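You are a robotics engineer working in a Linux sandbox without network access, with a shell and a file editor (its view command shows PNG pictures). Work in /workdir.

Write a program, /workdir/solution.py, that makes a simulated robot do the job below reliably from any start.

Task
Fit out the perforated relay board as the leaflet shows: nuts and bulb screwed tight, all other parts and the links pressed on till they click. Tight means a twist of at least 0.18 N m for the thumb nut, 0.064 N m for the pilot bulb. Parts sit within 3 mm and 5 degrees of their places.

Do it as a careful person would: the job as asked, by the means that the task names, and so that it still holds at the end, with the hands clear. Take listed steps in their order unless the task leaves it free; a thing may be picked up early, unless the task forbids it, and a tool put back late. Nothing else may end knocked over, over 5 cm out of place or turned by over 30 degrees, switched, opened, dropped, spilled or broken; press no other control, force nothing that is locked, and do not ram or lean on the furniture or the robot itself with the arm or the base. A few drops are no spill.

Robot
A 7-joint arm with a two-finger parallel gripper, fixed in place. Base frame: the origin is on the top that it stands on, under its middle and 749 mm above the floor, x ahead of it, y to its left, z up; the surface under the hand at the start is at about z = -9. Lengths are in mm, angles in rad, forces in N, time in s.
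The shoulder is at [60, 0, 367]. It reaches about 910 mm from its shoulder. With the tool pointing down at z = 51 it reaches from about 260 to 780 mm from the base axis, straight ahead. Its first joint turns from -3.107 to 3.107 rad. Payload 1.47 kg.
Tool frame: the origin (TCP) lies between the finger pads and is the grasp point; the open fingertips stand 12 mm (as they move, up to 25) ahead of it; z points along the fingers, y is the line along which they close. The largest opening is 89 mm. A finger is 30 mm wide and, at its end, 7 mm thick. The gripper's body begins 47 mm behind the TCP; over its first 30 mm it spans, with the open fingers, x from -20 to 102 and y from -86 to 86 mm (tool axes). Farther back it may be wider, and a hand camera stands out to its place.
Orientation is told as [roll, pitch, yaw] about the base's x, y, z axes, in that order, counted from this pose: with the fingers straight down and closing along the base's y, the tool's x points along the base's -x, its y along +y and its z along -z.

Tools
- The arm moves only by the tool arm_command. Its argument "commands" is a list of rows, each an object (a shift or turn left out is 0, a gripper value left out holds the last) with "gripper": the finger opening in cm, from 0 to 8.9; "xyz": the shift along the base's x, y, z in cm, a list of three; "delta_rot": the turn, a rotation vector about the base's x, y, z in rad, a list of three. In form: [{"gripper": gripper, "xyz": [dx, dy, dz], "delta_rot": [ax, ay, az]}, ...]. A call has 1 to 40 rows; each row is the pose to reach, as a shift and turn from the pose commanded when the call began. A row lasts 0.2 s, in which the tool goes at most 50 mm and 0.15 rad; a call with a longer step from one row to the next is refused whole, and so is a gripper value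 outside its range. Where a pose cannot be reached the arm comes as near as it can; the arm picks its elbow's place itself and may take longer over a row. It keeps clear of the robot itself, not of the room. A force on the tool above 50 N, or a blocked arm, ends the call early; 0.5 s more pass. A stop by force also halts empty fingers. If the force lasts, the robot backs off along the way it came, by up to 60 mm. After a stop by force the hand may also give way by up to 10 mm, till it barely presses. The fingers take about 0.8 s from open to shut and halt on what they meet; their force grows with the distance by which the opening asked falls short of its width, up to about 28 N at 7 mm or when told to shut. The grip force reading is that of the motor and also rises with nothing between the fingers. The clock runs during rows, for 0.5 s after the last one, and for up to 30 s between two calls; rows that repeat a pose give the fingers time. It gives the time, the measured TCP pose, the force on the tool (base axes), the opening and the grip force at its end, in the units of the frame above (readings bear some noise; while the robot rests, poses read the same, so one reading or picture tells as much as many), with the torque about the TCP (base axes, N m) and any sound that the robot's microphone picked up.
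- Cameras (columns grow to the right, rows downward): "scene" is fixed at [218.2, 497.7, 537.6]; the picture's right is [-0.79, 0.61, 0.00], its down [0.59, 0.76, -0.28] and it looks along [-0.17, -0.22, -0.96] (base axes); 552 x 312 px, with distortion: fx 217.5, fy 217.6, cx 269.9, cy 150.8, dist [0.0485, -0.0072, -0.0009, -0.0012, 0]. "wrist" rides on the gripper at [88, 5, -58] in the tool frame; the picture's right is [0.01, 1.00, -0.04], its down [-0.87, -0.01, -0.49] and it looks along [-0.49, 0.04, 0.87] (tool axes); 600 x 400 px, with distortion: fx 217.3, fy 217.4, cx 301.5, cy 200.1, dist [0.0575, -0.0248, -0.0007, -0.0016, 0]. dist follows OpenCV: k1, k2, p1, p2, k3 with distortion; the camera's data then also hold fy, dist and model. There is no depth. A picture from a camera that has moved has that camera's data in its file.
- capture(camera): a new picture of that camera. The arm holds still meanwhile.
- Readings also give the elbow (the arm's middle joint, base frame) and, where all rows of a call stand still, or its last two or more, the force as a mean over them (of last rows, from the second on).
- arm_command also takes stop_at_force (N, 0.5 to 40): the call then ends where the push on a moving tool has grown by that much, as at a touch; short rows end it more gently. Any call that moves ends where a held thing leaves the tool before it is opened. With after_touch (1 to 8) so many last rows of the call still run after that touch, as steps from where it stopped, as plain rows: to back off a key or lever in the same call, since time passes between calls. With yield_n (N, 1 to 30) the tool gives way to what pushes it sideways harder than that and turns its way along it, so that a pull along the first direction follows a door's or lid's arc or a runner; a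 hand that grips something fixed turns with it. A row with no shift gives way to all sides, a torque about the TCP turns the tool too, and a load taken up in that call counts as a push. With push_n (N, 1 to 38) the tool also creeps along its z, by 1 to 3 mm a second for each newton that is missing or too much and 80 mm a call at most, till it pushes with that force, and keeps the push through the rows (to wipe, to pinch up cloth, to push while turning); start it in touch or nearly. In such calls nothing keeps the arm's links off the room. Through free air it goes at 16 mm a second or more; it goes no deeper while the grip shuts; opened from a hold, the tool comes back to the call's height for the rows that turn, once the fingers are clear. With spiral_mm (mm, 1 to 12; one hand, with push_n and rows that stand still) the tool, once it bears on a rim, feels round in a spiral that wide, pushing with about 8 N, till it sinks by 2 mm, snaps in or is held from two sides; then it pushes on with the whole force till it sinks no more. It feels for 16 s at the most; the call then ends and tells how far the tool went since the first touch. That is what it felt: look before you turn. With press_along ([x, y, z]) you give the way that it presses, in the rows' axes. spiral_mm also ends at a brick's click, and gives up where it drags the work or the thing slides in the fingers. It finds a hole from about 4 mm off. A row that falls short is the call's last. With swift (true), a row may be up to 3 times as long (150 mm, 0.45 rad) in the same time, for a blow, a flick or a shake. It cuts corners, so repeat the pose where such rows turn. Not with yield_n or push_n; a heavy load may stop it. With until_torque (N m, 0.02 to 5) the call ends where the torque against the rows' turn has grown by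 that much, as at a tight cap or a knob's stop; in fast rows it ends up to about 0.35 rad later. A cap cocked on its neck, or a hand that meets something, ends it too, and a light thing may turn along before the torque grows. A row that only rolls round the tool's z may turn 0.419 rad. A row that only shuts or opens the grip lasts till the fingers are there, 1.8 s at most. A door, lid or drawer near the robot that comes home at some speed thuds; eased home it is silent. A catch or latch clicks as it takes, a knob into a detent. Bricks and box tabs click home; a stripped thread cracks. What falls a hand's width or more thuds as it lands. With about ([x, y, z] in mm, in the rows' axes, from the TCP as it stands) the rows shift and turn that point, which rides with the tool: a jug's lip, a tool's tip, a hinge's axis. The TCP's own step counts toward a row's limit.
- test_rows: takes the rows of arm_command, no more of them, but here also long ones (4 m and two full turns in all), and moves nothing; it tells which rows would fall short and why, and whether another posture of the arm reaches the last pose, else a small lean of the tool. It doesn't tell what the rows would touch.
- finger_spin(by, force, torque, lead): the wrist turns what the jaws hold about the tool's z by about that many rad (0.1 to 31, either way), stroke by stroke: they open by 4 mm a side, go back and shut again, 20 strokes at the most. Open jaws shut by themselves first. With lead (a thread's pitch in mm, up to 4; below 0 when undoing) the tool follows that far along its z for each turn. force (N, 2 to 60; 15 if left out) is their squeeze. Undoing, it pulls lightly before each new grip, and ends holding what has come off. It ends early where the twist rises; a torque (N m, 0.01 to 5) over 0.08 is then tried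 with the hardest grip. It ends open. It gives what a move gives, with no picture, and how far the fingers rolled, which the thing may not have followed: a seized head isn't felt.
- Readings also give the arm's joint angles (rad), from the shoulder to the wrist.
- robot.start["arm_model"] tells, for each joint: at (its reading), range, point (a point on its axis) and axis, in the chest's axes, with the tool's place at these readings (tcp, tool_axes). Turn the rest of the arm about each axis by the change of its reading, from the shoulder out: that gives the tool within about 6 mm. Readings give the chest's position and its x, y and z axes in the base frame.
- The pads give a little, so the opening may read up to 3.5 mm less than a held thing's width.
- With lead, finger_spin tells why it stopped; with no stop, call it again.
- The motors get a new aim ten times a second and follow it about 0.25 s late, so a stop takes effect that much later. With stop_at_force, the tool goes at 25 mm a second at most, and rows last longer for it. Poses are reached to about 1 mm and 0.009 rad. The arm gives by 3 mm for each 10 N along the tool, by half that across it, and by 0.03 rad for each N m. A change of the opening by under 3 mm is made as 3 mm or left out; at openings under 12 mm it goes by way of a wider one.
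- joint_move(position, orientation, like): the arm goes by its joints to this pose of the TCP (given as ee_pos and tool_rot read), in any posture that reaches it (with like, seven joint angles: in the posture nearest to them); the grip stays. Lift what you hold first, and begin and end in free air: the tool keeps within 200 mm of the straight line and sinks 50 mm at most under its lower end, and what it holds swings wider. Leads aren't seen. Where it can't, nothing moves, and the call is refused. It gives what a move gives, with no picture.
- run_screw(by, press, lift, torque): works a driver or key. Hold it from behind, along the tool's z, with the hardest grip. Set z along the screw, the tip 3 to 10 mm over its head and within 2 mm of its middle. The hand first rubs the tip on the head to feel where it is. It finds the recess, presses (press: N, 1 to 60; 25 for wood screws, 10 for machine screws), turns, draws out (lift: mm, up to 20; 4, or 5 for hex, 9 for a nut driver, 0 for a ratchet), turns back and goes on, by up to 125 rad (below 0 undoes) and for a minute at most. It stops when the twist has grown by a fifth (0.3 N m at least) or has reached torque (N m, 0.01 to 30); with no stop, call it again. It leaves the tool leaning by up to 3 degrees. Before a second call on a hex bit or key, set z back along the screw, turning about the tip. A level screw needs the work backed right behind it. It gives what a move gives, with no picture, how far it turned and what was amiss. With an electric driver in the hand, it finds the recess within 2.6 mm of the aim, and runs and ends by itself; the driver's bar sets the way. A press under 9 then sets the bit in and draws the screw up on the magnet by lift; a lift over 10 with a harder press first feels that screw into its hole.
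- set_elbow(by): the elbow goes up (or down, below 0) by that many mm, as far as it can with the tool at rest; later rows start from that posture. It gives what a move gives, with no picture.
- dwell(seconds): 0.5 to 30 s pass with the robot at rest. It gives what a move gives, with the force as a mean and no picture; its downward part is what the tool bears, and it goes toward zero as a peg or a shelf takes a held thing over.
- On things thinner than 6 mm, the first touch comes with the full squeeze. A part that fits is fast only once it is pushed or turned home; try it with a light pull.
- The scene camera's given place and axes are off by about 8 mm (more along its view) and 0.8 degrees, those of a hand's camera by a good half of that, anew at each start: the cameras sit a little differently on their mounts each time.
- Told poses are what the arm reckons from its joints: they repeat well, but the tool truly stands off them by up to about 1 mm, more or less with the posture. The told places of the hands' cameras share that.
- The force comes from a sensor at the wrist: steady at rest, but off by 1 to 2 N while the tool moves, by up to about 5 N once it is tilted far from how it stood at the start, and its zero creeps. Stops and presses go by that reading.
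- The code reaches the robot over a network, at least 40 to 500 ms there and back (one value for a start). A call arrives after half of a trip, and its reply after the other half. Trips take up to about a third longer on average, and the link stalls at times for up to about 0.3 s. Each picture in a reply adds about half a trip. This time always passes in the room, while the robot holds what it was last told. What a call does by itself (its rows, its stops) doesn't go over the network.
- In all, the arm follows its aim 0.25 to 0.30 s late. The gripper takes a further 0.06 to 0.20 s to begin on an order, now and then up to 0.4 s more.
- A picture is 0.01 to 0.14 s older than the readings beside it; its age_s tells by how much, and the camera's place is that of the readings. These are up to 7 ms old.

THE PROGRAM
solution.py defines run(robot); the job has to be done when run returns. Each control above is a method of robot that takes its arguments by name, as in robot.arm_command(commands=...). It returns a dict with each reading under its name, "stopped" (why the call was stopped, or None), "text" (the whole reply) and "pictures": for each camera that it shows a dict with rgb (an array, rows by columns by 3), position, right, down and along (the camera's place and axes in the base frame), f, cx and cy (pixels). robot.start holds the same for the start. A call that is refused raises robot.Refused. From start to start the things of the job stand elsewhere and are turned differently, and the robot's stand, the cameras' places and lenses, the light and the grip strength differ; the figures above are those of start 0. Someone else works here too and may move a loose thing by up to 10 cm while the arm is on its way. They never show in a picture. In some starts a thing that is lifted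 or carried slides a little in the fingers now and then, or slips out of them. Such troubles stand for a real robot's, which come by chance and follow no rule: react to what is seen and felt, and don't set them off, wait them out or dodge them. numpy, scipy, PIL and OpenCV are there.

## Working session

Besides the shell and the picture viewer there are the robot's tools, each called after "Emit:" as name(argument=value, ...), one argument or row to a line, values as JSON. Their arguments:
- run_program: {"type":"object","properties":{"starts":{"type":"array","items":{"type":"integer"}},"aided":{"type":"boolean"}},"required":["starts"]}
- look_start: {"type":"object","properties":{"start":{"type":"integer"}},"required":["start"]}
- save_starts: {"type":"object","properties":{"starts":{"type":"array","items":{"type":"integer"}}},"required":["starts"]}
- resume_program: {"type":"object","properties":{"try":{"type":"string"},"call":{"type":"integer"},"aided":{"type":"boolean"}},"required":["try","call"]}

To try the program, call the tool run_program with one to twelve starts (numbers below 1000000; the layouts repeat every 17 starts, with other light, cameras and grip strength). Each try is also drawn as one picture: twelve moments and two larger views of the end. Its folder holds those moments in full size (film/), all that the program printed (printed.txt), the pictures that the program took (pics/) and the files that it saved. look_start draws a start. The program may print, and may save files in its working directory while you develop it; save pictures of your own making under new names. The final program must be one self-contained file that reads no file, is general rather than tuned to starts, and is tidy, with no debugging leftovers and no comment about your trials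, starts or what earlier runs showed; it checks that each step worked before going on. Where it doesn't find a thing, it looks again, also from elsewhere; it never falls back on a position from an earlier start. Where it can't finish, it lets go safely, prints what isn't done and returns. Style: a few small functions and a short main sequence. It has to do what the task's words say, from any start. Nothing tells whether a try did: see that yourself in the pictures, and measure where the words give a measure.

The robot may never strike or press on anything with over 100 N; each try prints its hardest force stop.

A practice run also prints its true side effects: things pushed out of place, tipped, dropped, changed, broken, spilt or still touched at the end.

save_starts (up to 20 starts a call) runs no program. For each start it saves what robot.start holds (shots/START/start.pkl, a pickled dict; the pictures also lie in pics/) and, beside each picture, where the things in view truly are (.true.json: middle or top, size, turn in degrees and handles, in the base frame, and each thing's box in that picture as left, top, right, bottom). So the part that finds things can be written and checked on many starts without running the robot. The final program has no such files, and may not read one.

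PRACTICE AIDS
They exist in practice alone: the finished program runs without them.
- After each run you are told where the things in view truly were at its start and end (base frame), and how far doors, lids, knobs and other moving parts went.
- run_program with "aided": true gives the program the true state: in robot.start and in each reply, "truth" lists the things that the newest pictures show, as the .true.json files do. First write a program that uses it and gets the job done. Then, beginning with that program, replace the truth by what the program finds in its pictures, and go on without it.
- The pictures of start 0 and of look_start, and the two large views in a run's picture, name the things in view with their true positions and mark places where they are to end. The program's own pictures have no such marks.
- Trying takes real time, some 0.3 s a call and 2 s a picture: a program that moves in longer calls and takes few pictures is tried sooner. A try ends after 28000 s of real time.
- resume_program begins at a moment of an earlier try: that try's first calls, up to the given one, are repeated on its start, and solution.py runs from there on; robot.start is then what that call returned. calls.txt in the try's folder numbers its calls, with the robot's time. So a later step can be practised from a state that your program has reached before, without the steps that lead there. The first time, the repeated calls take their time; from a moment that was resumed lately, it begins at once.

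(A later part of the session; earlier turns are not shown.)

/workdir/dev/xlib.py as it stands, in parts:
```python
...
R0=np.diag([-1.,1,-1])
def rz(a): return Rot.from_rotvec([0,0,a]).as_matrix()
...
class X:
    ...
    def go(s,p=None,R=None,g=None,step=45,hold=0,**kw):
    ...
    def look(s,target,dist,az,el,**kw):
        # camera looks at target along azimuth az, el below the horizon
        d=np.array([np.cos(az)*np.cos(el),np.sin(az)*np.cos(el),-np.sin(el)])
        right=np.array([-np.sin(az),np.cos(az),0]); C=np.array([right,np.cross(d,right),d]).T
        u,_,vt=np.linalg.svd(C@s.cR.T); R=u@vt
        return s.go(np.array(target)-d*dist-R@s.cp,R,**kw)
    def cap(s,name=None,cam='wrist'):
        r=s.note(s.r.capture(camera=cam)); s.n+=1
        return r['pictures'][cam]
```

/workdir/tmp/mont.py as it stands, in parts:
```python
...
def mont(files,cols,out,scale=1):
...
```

Emit:
run_program(
  starts=[12],
  aided=true,
)

```text
start 12: the program crashed; ended at 2 s after 2 calls; force stops 0; side effects: none; picture: runs/004_start12/film.png
truly, at the start (base frame, mm): mounting rail middle [227.0, -287.0, 15.0], turned -30.0 degrees; thumb nut middle [61.0, -267.0, 6.0], turned -139.0 degrees; grey overload relay middle [490.0, 60.0, 38.0], turned -126.0 degrees; red dial cover middle [591.0, 221.0, 2.0], turned -147.0 degrees; blue terminal link middle [423.0, 258.0, 23.0], turned -120.0 degrees; red terminal link middle [386.0, 194.0, 23.0], turned -120.0 degrees; blue overload relay middle [578.0, 144.0, 38.0], turned -137.0 degrees; yellow terminal link middle [405.0, 226.0, 23.0], turned -120.0 degrees; green terminal link middle [367.0, 162.0, 23.0], turned -120.0 degrees; grey terminal block middle [194.0, -325.0, 19.0], turned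 -146.0 degrees; blue terminal block middle [138.0, -357.0, 19.0], turned -91.0 degrees; green terminal block middle [55.0, -385.0, 19.0], turned -97.0 degrees; safety breaker middle [459.0, 201.0, 14.0], turned 142.0 degrees; surface switch middle [292.0, -419.0, 8.0], turned 147.0 degrees; fuse base middle [494.0, 277.0, 7.0], turned -132.0 degrees; fuse carrier middle [188.0, -462.0, 20.0], turned -120.0 degrees
truly, at the end (base frame, mm): mounting rail middle [227.0, -287.0, 15.0], turned -30.0 degrees; thumb nut middle [61.0, -267.0, 6.0], turned -139.0 degrees; thumb nut middle [93.0, -331.0, 6.0], turned -115.0 degrees; grey overload relay middle [490.0, 60.0, 38.0], turned -126.0 degrees; red dial cover middle [591.0, 221.0, 2.0], turned -147.0 degrees; blue terminal link middle [423.0, 258.0, 23.0], turned -120.0 degrees; red terminal link middle [386.0, 194.0, 23.0], turned -120.0 degrees; blue overload relay middle [578.0, 144.0, 38.0], turned -137.0 degrees; white dial cover middle [663.0, 155.0, 2.0], turned -84.0 degrees; yellow terminal link middle [405.0, 226.0, 23.0], turned -120.0 degrees; green terminal link middle [367.0, 162.0, 23.0], turned -120.0 degrees; grey terminal block middle [194.0, -325.0, 19.0], turned -146.0 degrees; blue terminal block middle [138.0, -357.0, 19.0], turned -91.0 degrees; green terminal block middle [55.0, -385.0, 19.0], turned -97.0 degrees; safety breaker middle [459.0, 201.0, 14.0], turned 142.0 degrees; surface switch middle [292.0, -419.0, 8.0], turned 147.0 degrees
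Traceback (most recent call last):
  File "solution.py", line 52, in run
    L=x.T['relay board leaflet']; c=np.array(L['centre']); a=np.radians(L['yaw']); az=a+np.pi/2
      ~~~^^^^^^^^^^^^^^^^^^^^^^^
KeyError: 'relay board leaflet'
```

```bash
cd /workdir; python3 -c "
import cv2,glob
from tmp.mont import mont
fs=sorted(glob.glob('runs/004_start12/pics/*wrist.png'))[2:]
f=lambda n: cv2.convertScaleAbs(cv2.imread(n)[::-1,::-1][80:380,150:450],alpha=1.6)
mont([f(n) for n in fs[:6]],3,'tmp/a.png',2)
mont([f(n) for n in fs[6:]],3,'tmp/b.png',2)
"
```

```text
Traceback (most recent call last):
  File "<string>", line 6, in <module>
    mont([f(n) for n in fs[:6]],3,'tmp/a.png',2)
    ~~~~^^^^^^^^^^^^^^^^^^^^^^^^^^^^^^^^^^^^^^^^
  File "/workdir/tmp/mont.py", line 5, in mont
    h=max(i.shape[0] for i in ims);w=max(i.shape[1] for i in ims)
ValueError: max() iterable argument is empty
```

View /workdir/tmp/a.png

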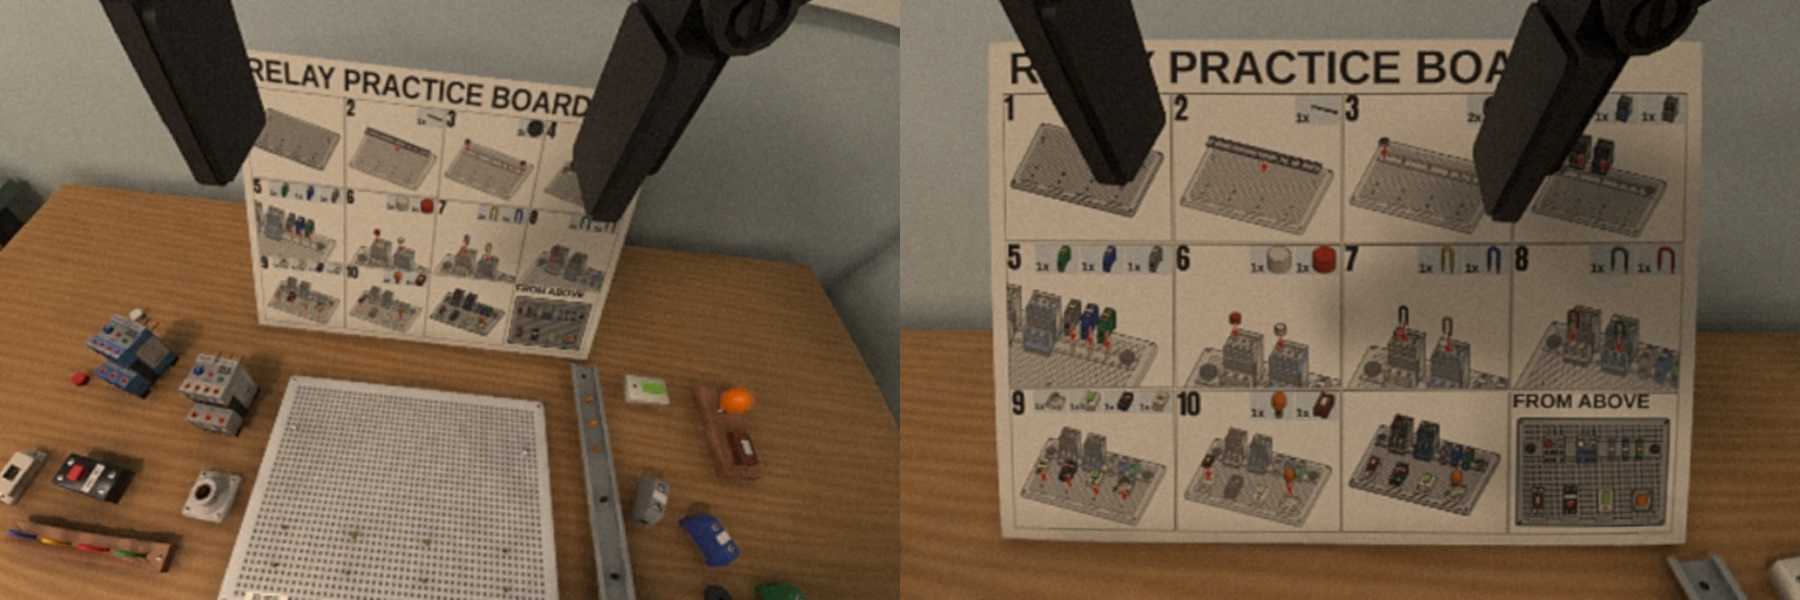

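View /workdir/tmp/b.png

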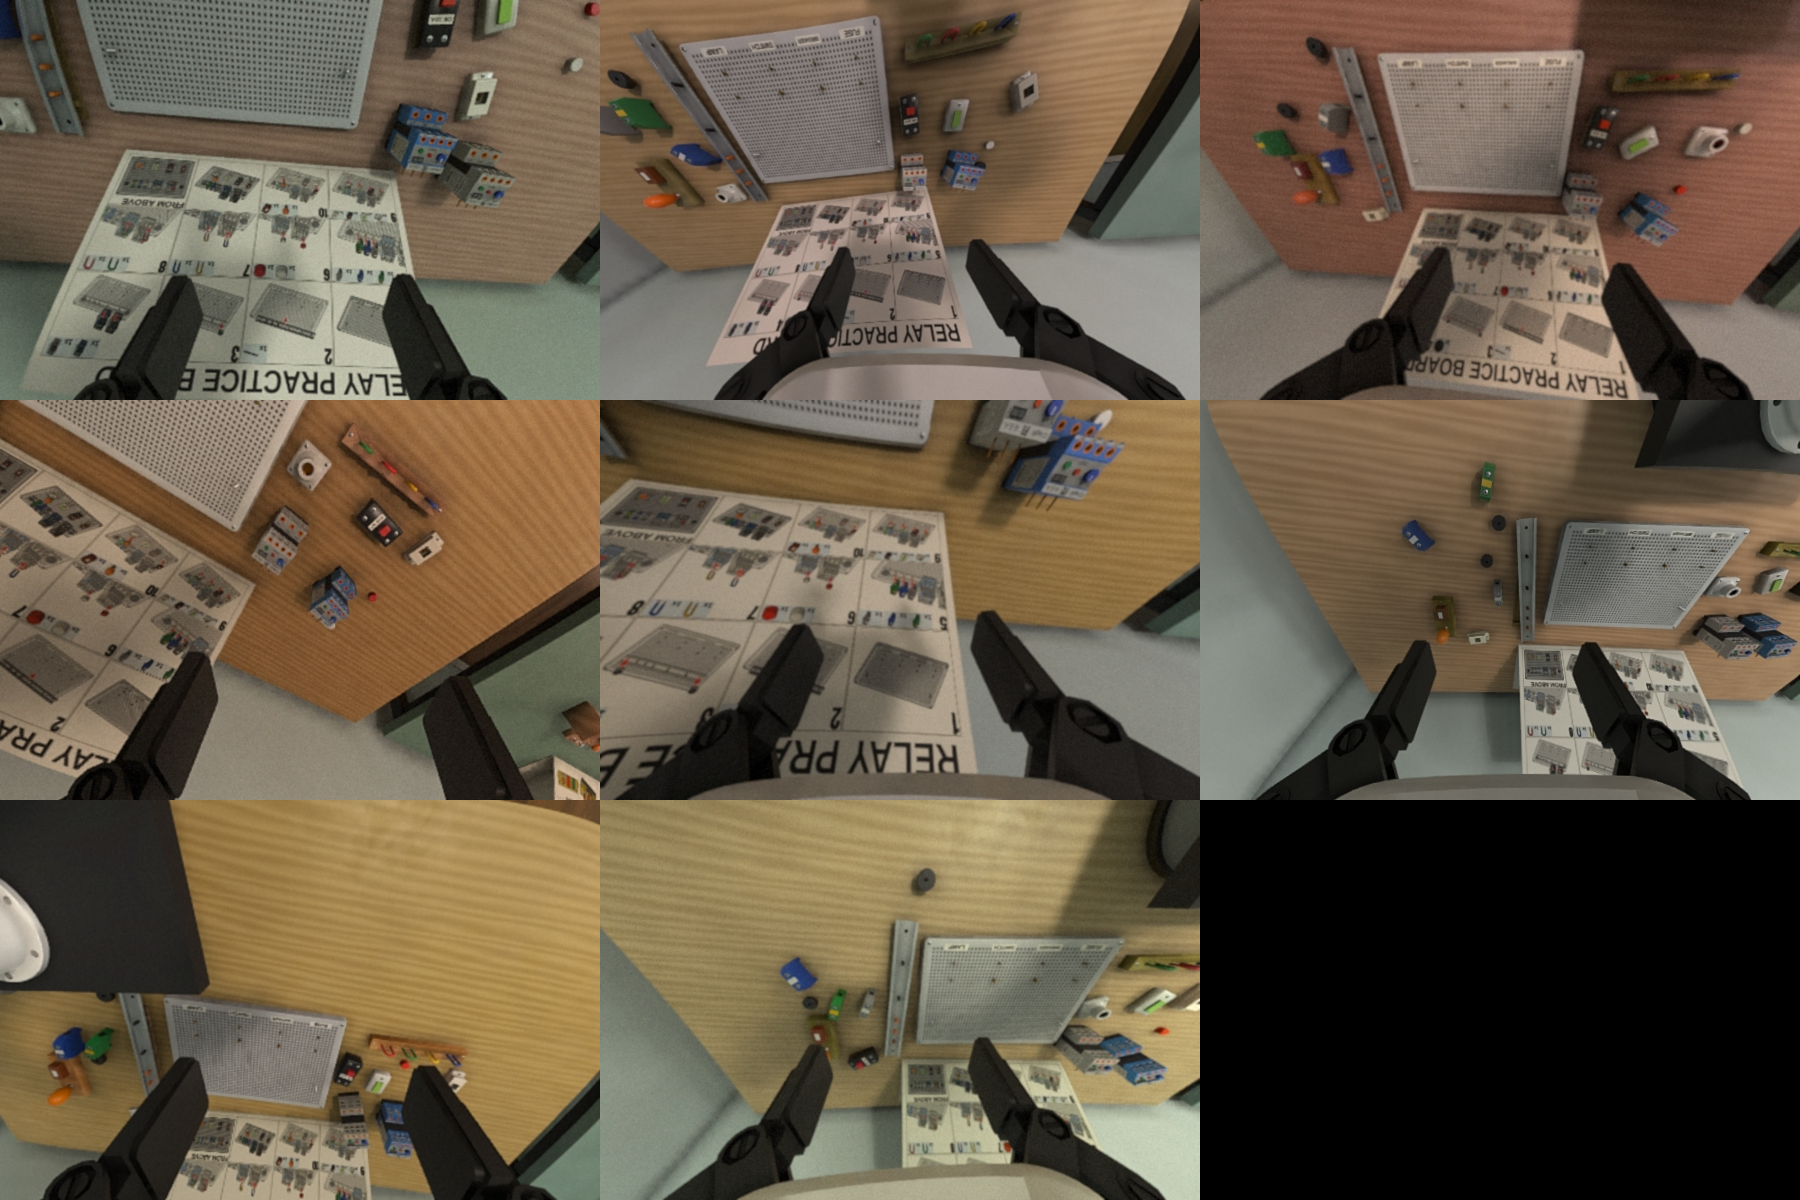

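```bash
cd /workdir; cat dev/xlib.py - > solution.py <<'E'
def run(robot):
    x=X(robot)
    x.go([330,-100,420],rz(-.5)@R0)
    c=np.array([563,-234,140.]); a=np.radians(-120); az=a+np.pi/2
    ex=np.array([np.cos(a),np.sin(a),0]); ey=np.array([np.cos(az),np.sin(az),0])
    o=c-ey*103; o[2]=-3; up=ey*.5+[0,0,.866]
    for v in (250,155,58):
      for u in (-162,-54,54,162):
        x.look(o+ex*u+up*(v+15),128,az,.7 if v>100 else .8,hold=2); x.cap()
    x.go([330,-100,220],rz(-.5)@R0)
    x.look([360,-110,10],260,az,1.45,hold=2); x.cap()
    for t,d in [([490,60,79],125),([578,144,79],125),([591,221,8],125),([494,277,17],125),([459,201,31],125),([395,210,41],125),([395,95,28],125),([292,-419,18],125),([210,-475,50],135),([166,-341,40],125),([75,-330,30],135),([305,-332,22],125),([227,-287,22],125),([140,-237,22],125)]:
        x.go(np.r_[x.p[:2],150])
        a=np.arctan2(t[1],t[0])
        x.look(np.add(t,[0,0,80]),d,a,1.4)
        x.look(t,d,a,1.4,hold=2); x.cap()
        x.look(t,d+10,a,.75,hold=2); x.cap()
E
```

```text
(no output)
```

Emit:
run_program(
  starts=[12],
  aided=true,
)

```text
start 12: the program ran to its end; ended at 122 s after 112 calls; force stops 0; side effects: none; picture: runs/005_start12/film.png
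truly, at the start (base frame, mm): mounting rail middle [227.0, -287.0, 15.0], turned -30.0 degrees; thumb nut middle [61.0, -267.0, 6.0], turned -139.0 degrees; grey overload relay middle [490.0, 60.0, 38.0], turned -126.0 degrees; red dial cover middle [591.0, 221.0, 2.0], turned -147.0 degrees; blue terminal link middle [423.0, 258.0, 23.0], turned -120.0 degrees; red terminal link middle [386.0, 194.0, 23.0], turned -120.0 degrees; blue overload relay middle [578.0, 144.0, 38.0], turned -137.0 degrees; yellow terminal link middle [405.0, 226.0, 23.0], turned -120.0 degrees; green terminal link middle [367.0, 162.0, 23.0], turned -120.0 degrees; grey terminal block middle [194.0, -325.0, 19.0], turned -146.0 degrees; blue terminal block middle [138.0, -357.0, 19.0], turned -91.0 degrees; green terminal block middle [55.0, -385.0, 19.0], turned -97.0 degrees; safety breaker middle [459.0, 201.0, 14.0], turned 142.0 degrees; surface switch middle [292.0, -419.0, 8.0], turned 147.0 degrees; fuse base middle [494.0, 277.0, 7.0], turned -132.0 degrees; fuse carrier middle [188.0, -462.0, 20.0], turned -120.0 degrees
truly, at the end (base frame, mm): mounting rail middle [227.0, -287.0, 15.0], turned -30.0 degrees; thumb nut middle [61.0, -267.0, 6.0], turned -139.0 degrees; thumb nut middle [93.0, -331.0, 6.0], turned -115.0 degrees; grey overload relay middle [490.0, 60.0, 38.0], turned -126.0 degrees; blue overload relay middle [578.0, 144.0, 38.0], turned -137.0 degrees; grey terminal block middle [179.0, -334.0, 4.0], turned 33.0 degrees; blue terminal block middle [134.0, -360.0, 19.0], turned -93.0 degrees; green terminal block middle [55.0, -385.0, 19.0], turned -97.0 degrees; safety breaker middle [459.0, 201.0, 14.0], turned 142.0 degrees; surface switch middle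 [292.0, -419.0, 8.0], turned 147.0 degrees; fuse base middle [494.0, 277.0, 7.0], turned -132.0 degrees; fuse carrier middle [188.0, -462.0, 20.0], turned -120.0 degrees; batten lampholder middle [395.0, 95.0, 12.0], turned -125.0 degrees; pilot bulb middle [233.0, -488.0, 30.0], turned -120.0 degrees; relay board leaflet middle [575.0, -245.0, 140.0], turned -121.0 degrees
STOP/short None [618.02888649 237.57156833 112.09449847] [614.4, 232.0, 114.7] time_s: 47.6
ee_pos: [614.4, 232.0, 114.7]
tool_rot: [0.042, 0.407, 0.288]
wrist_force: [0.1, 0.2, -0.2]
ft_torque: [0.0, 0.04, -0.01]
finger_gap: 88.9
finger_force: 0.0
joint angles: [3.061, -1.436, 
STOP/short None [618.02888649 237.57156833  32.09449847] [615.4, 231.9, 97.7] time_s: 48.5
ee_pos: [615.4, 231.9, 97.7]
tool_rot: [0.042, 0.415, 0.281]
wrist_force: [-0.2, 0.0, -0.1]
ft_torque: [0.02, -0.02, -0.02]
finger_gap: 88.9
finger_force: 0.0
joint angles: [3.065, -1.58,
```

```bash
cd /workdir; rm tmp/*.png; python3 -c "
import cv2,glob
from tmp.mont import mont
fs=sorted(glob.glob('runs/005_start12/pics/*wrist.png'))[1:]
f=lambda n: cv2.convertScaleAbs(cv2.imread(n)[::-1,::-1][90:360,165:435],alpha=1.6)
mont([f(n) for n in fs[:6]],3,'tmp/a.png',2)
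mont([f(n) for n in fs[6:12]],3,'tmp/b.png',2.4)
print(len(fs))
"
```

```text
41
```

View /workdir/tmp/a.png

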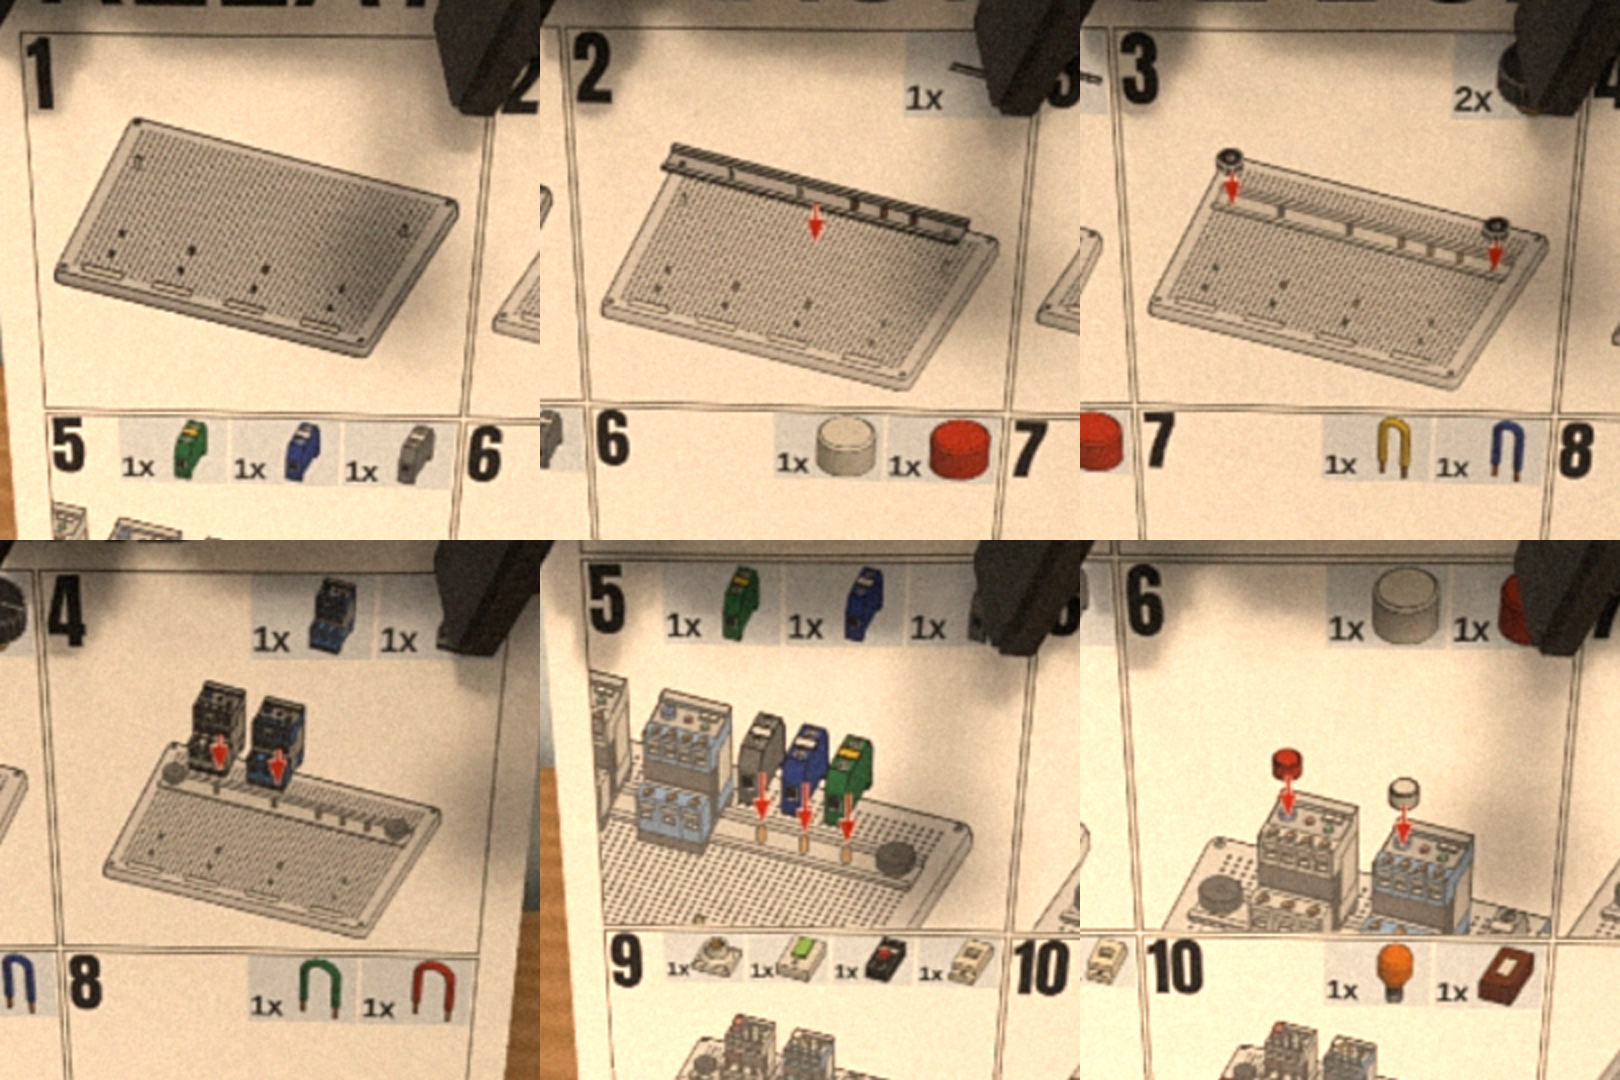

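View /workdir/tmp/b.png

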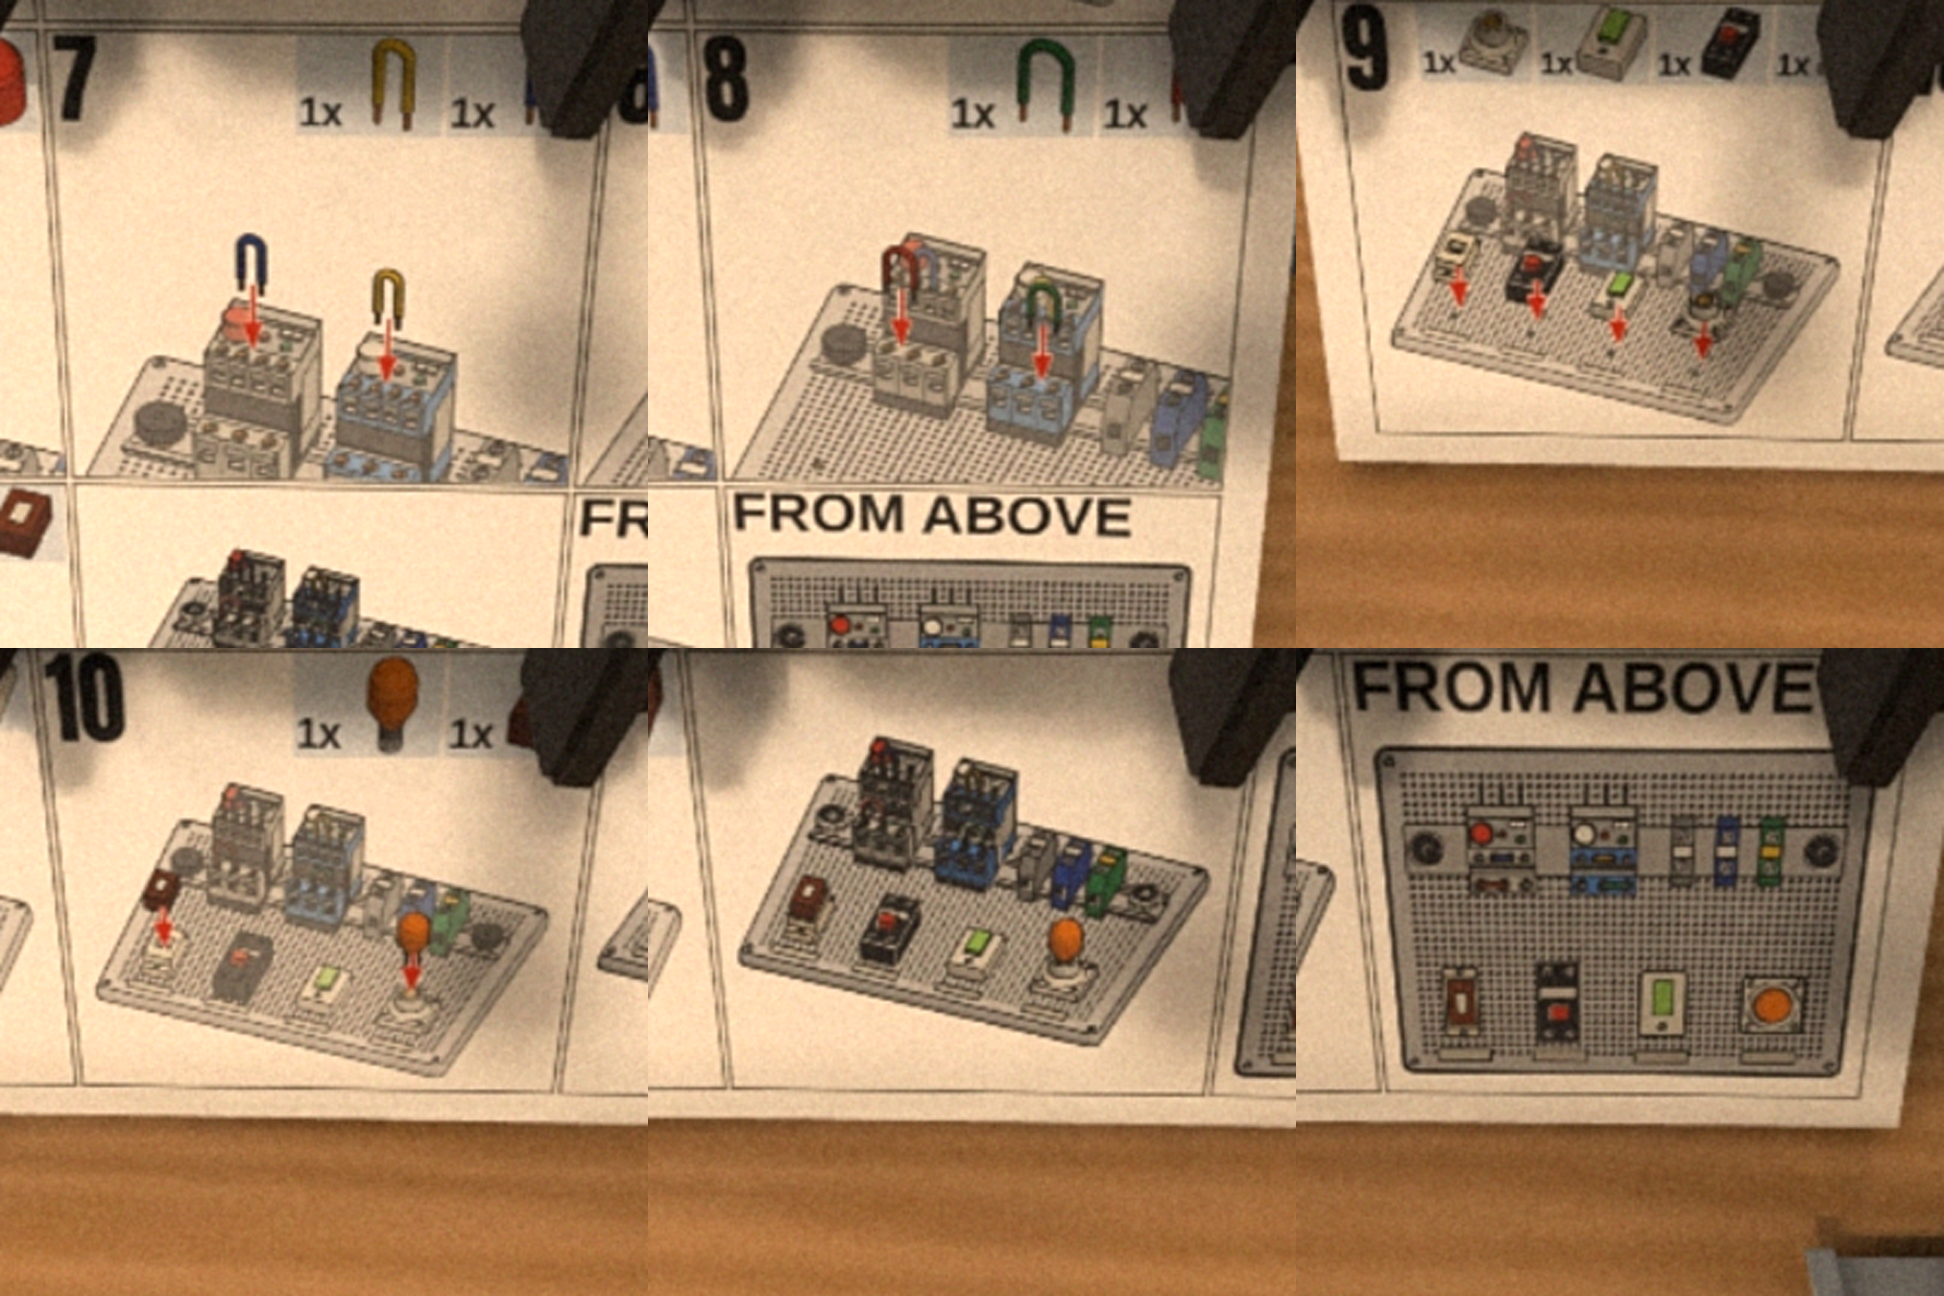

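```bash
cd /workdir; python3 -c "
import cv2,glob
from tmp.mont import mont
fs=sorted(glob.glob('runs/005_start12/pics/*wrist.png'))[1:]
f=lambda n: cv2.convertScaleAbs(cv2.imread(n)[::-1,::-1][110:330,180:420],alpha=1.5)
mont([f(n) for n in fs[13:25]],4,'tmp/a.png',2)
mont([f(n) for n in fs[25:41]],4,'tmp/b.png',2)
mont([cv2.convertScaleAbs(cv2.imread(fs[12])[::-1,::-1],alpha=1.3)],1,'tmp/c.png',2)
"
```

```text
(no output)
```

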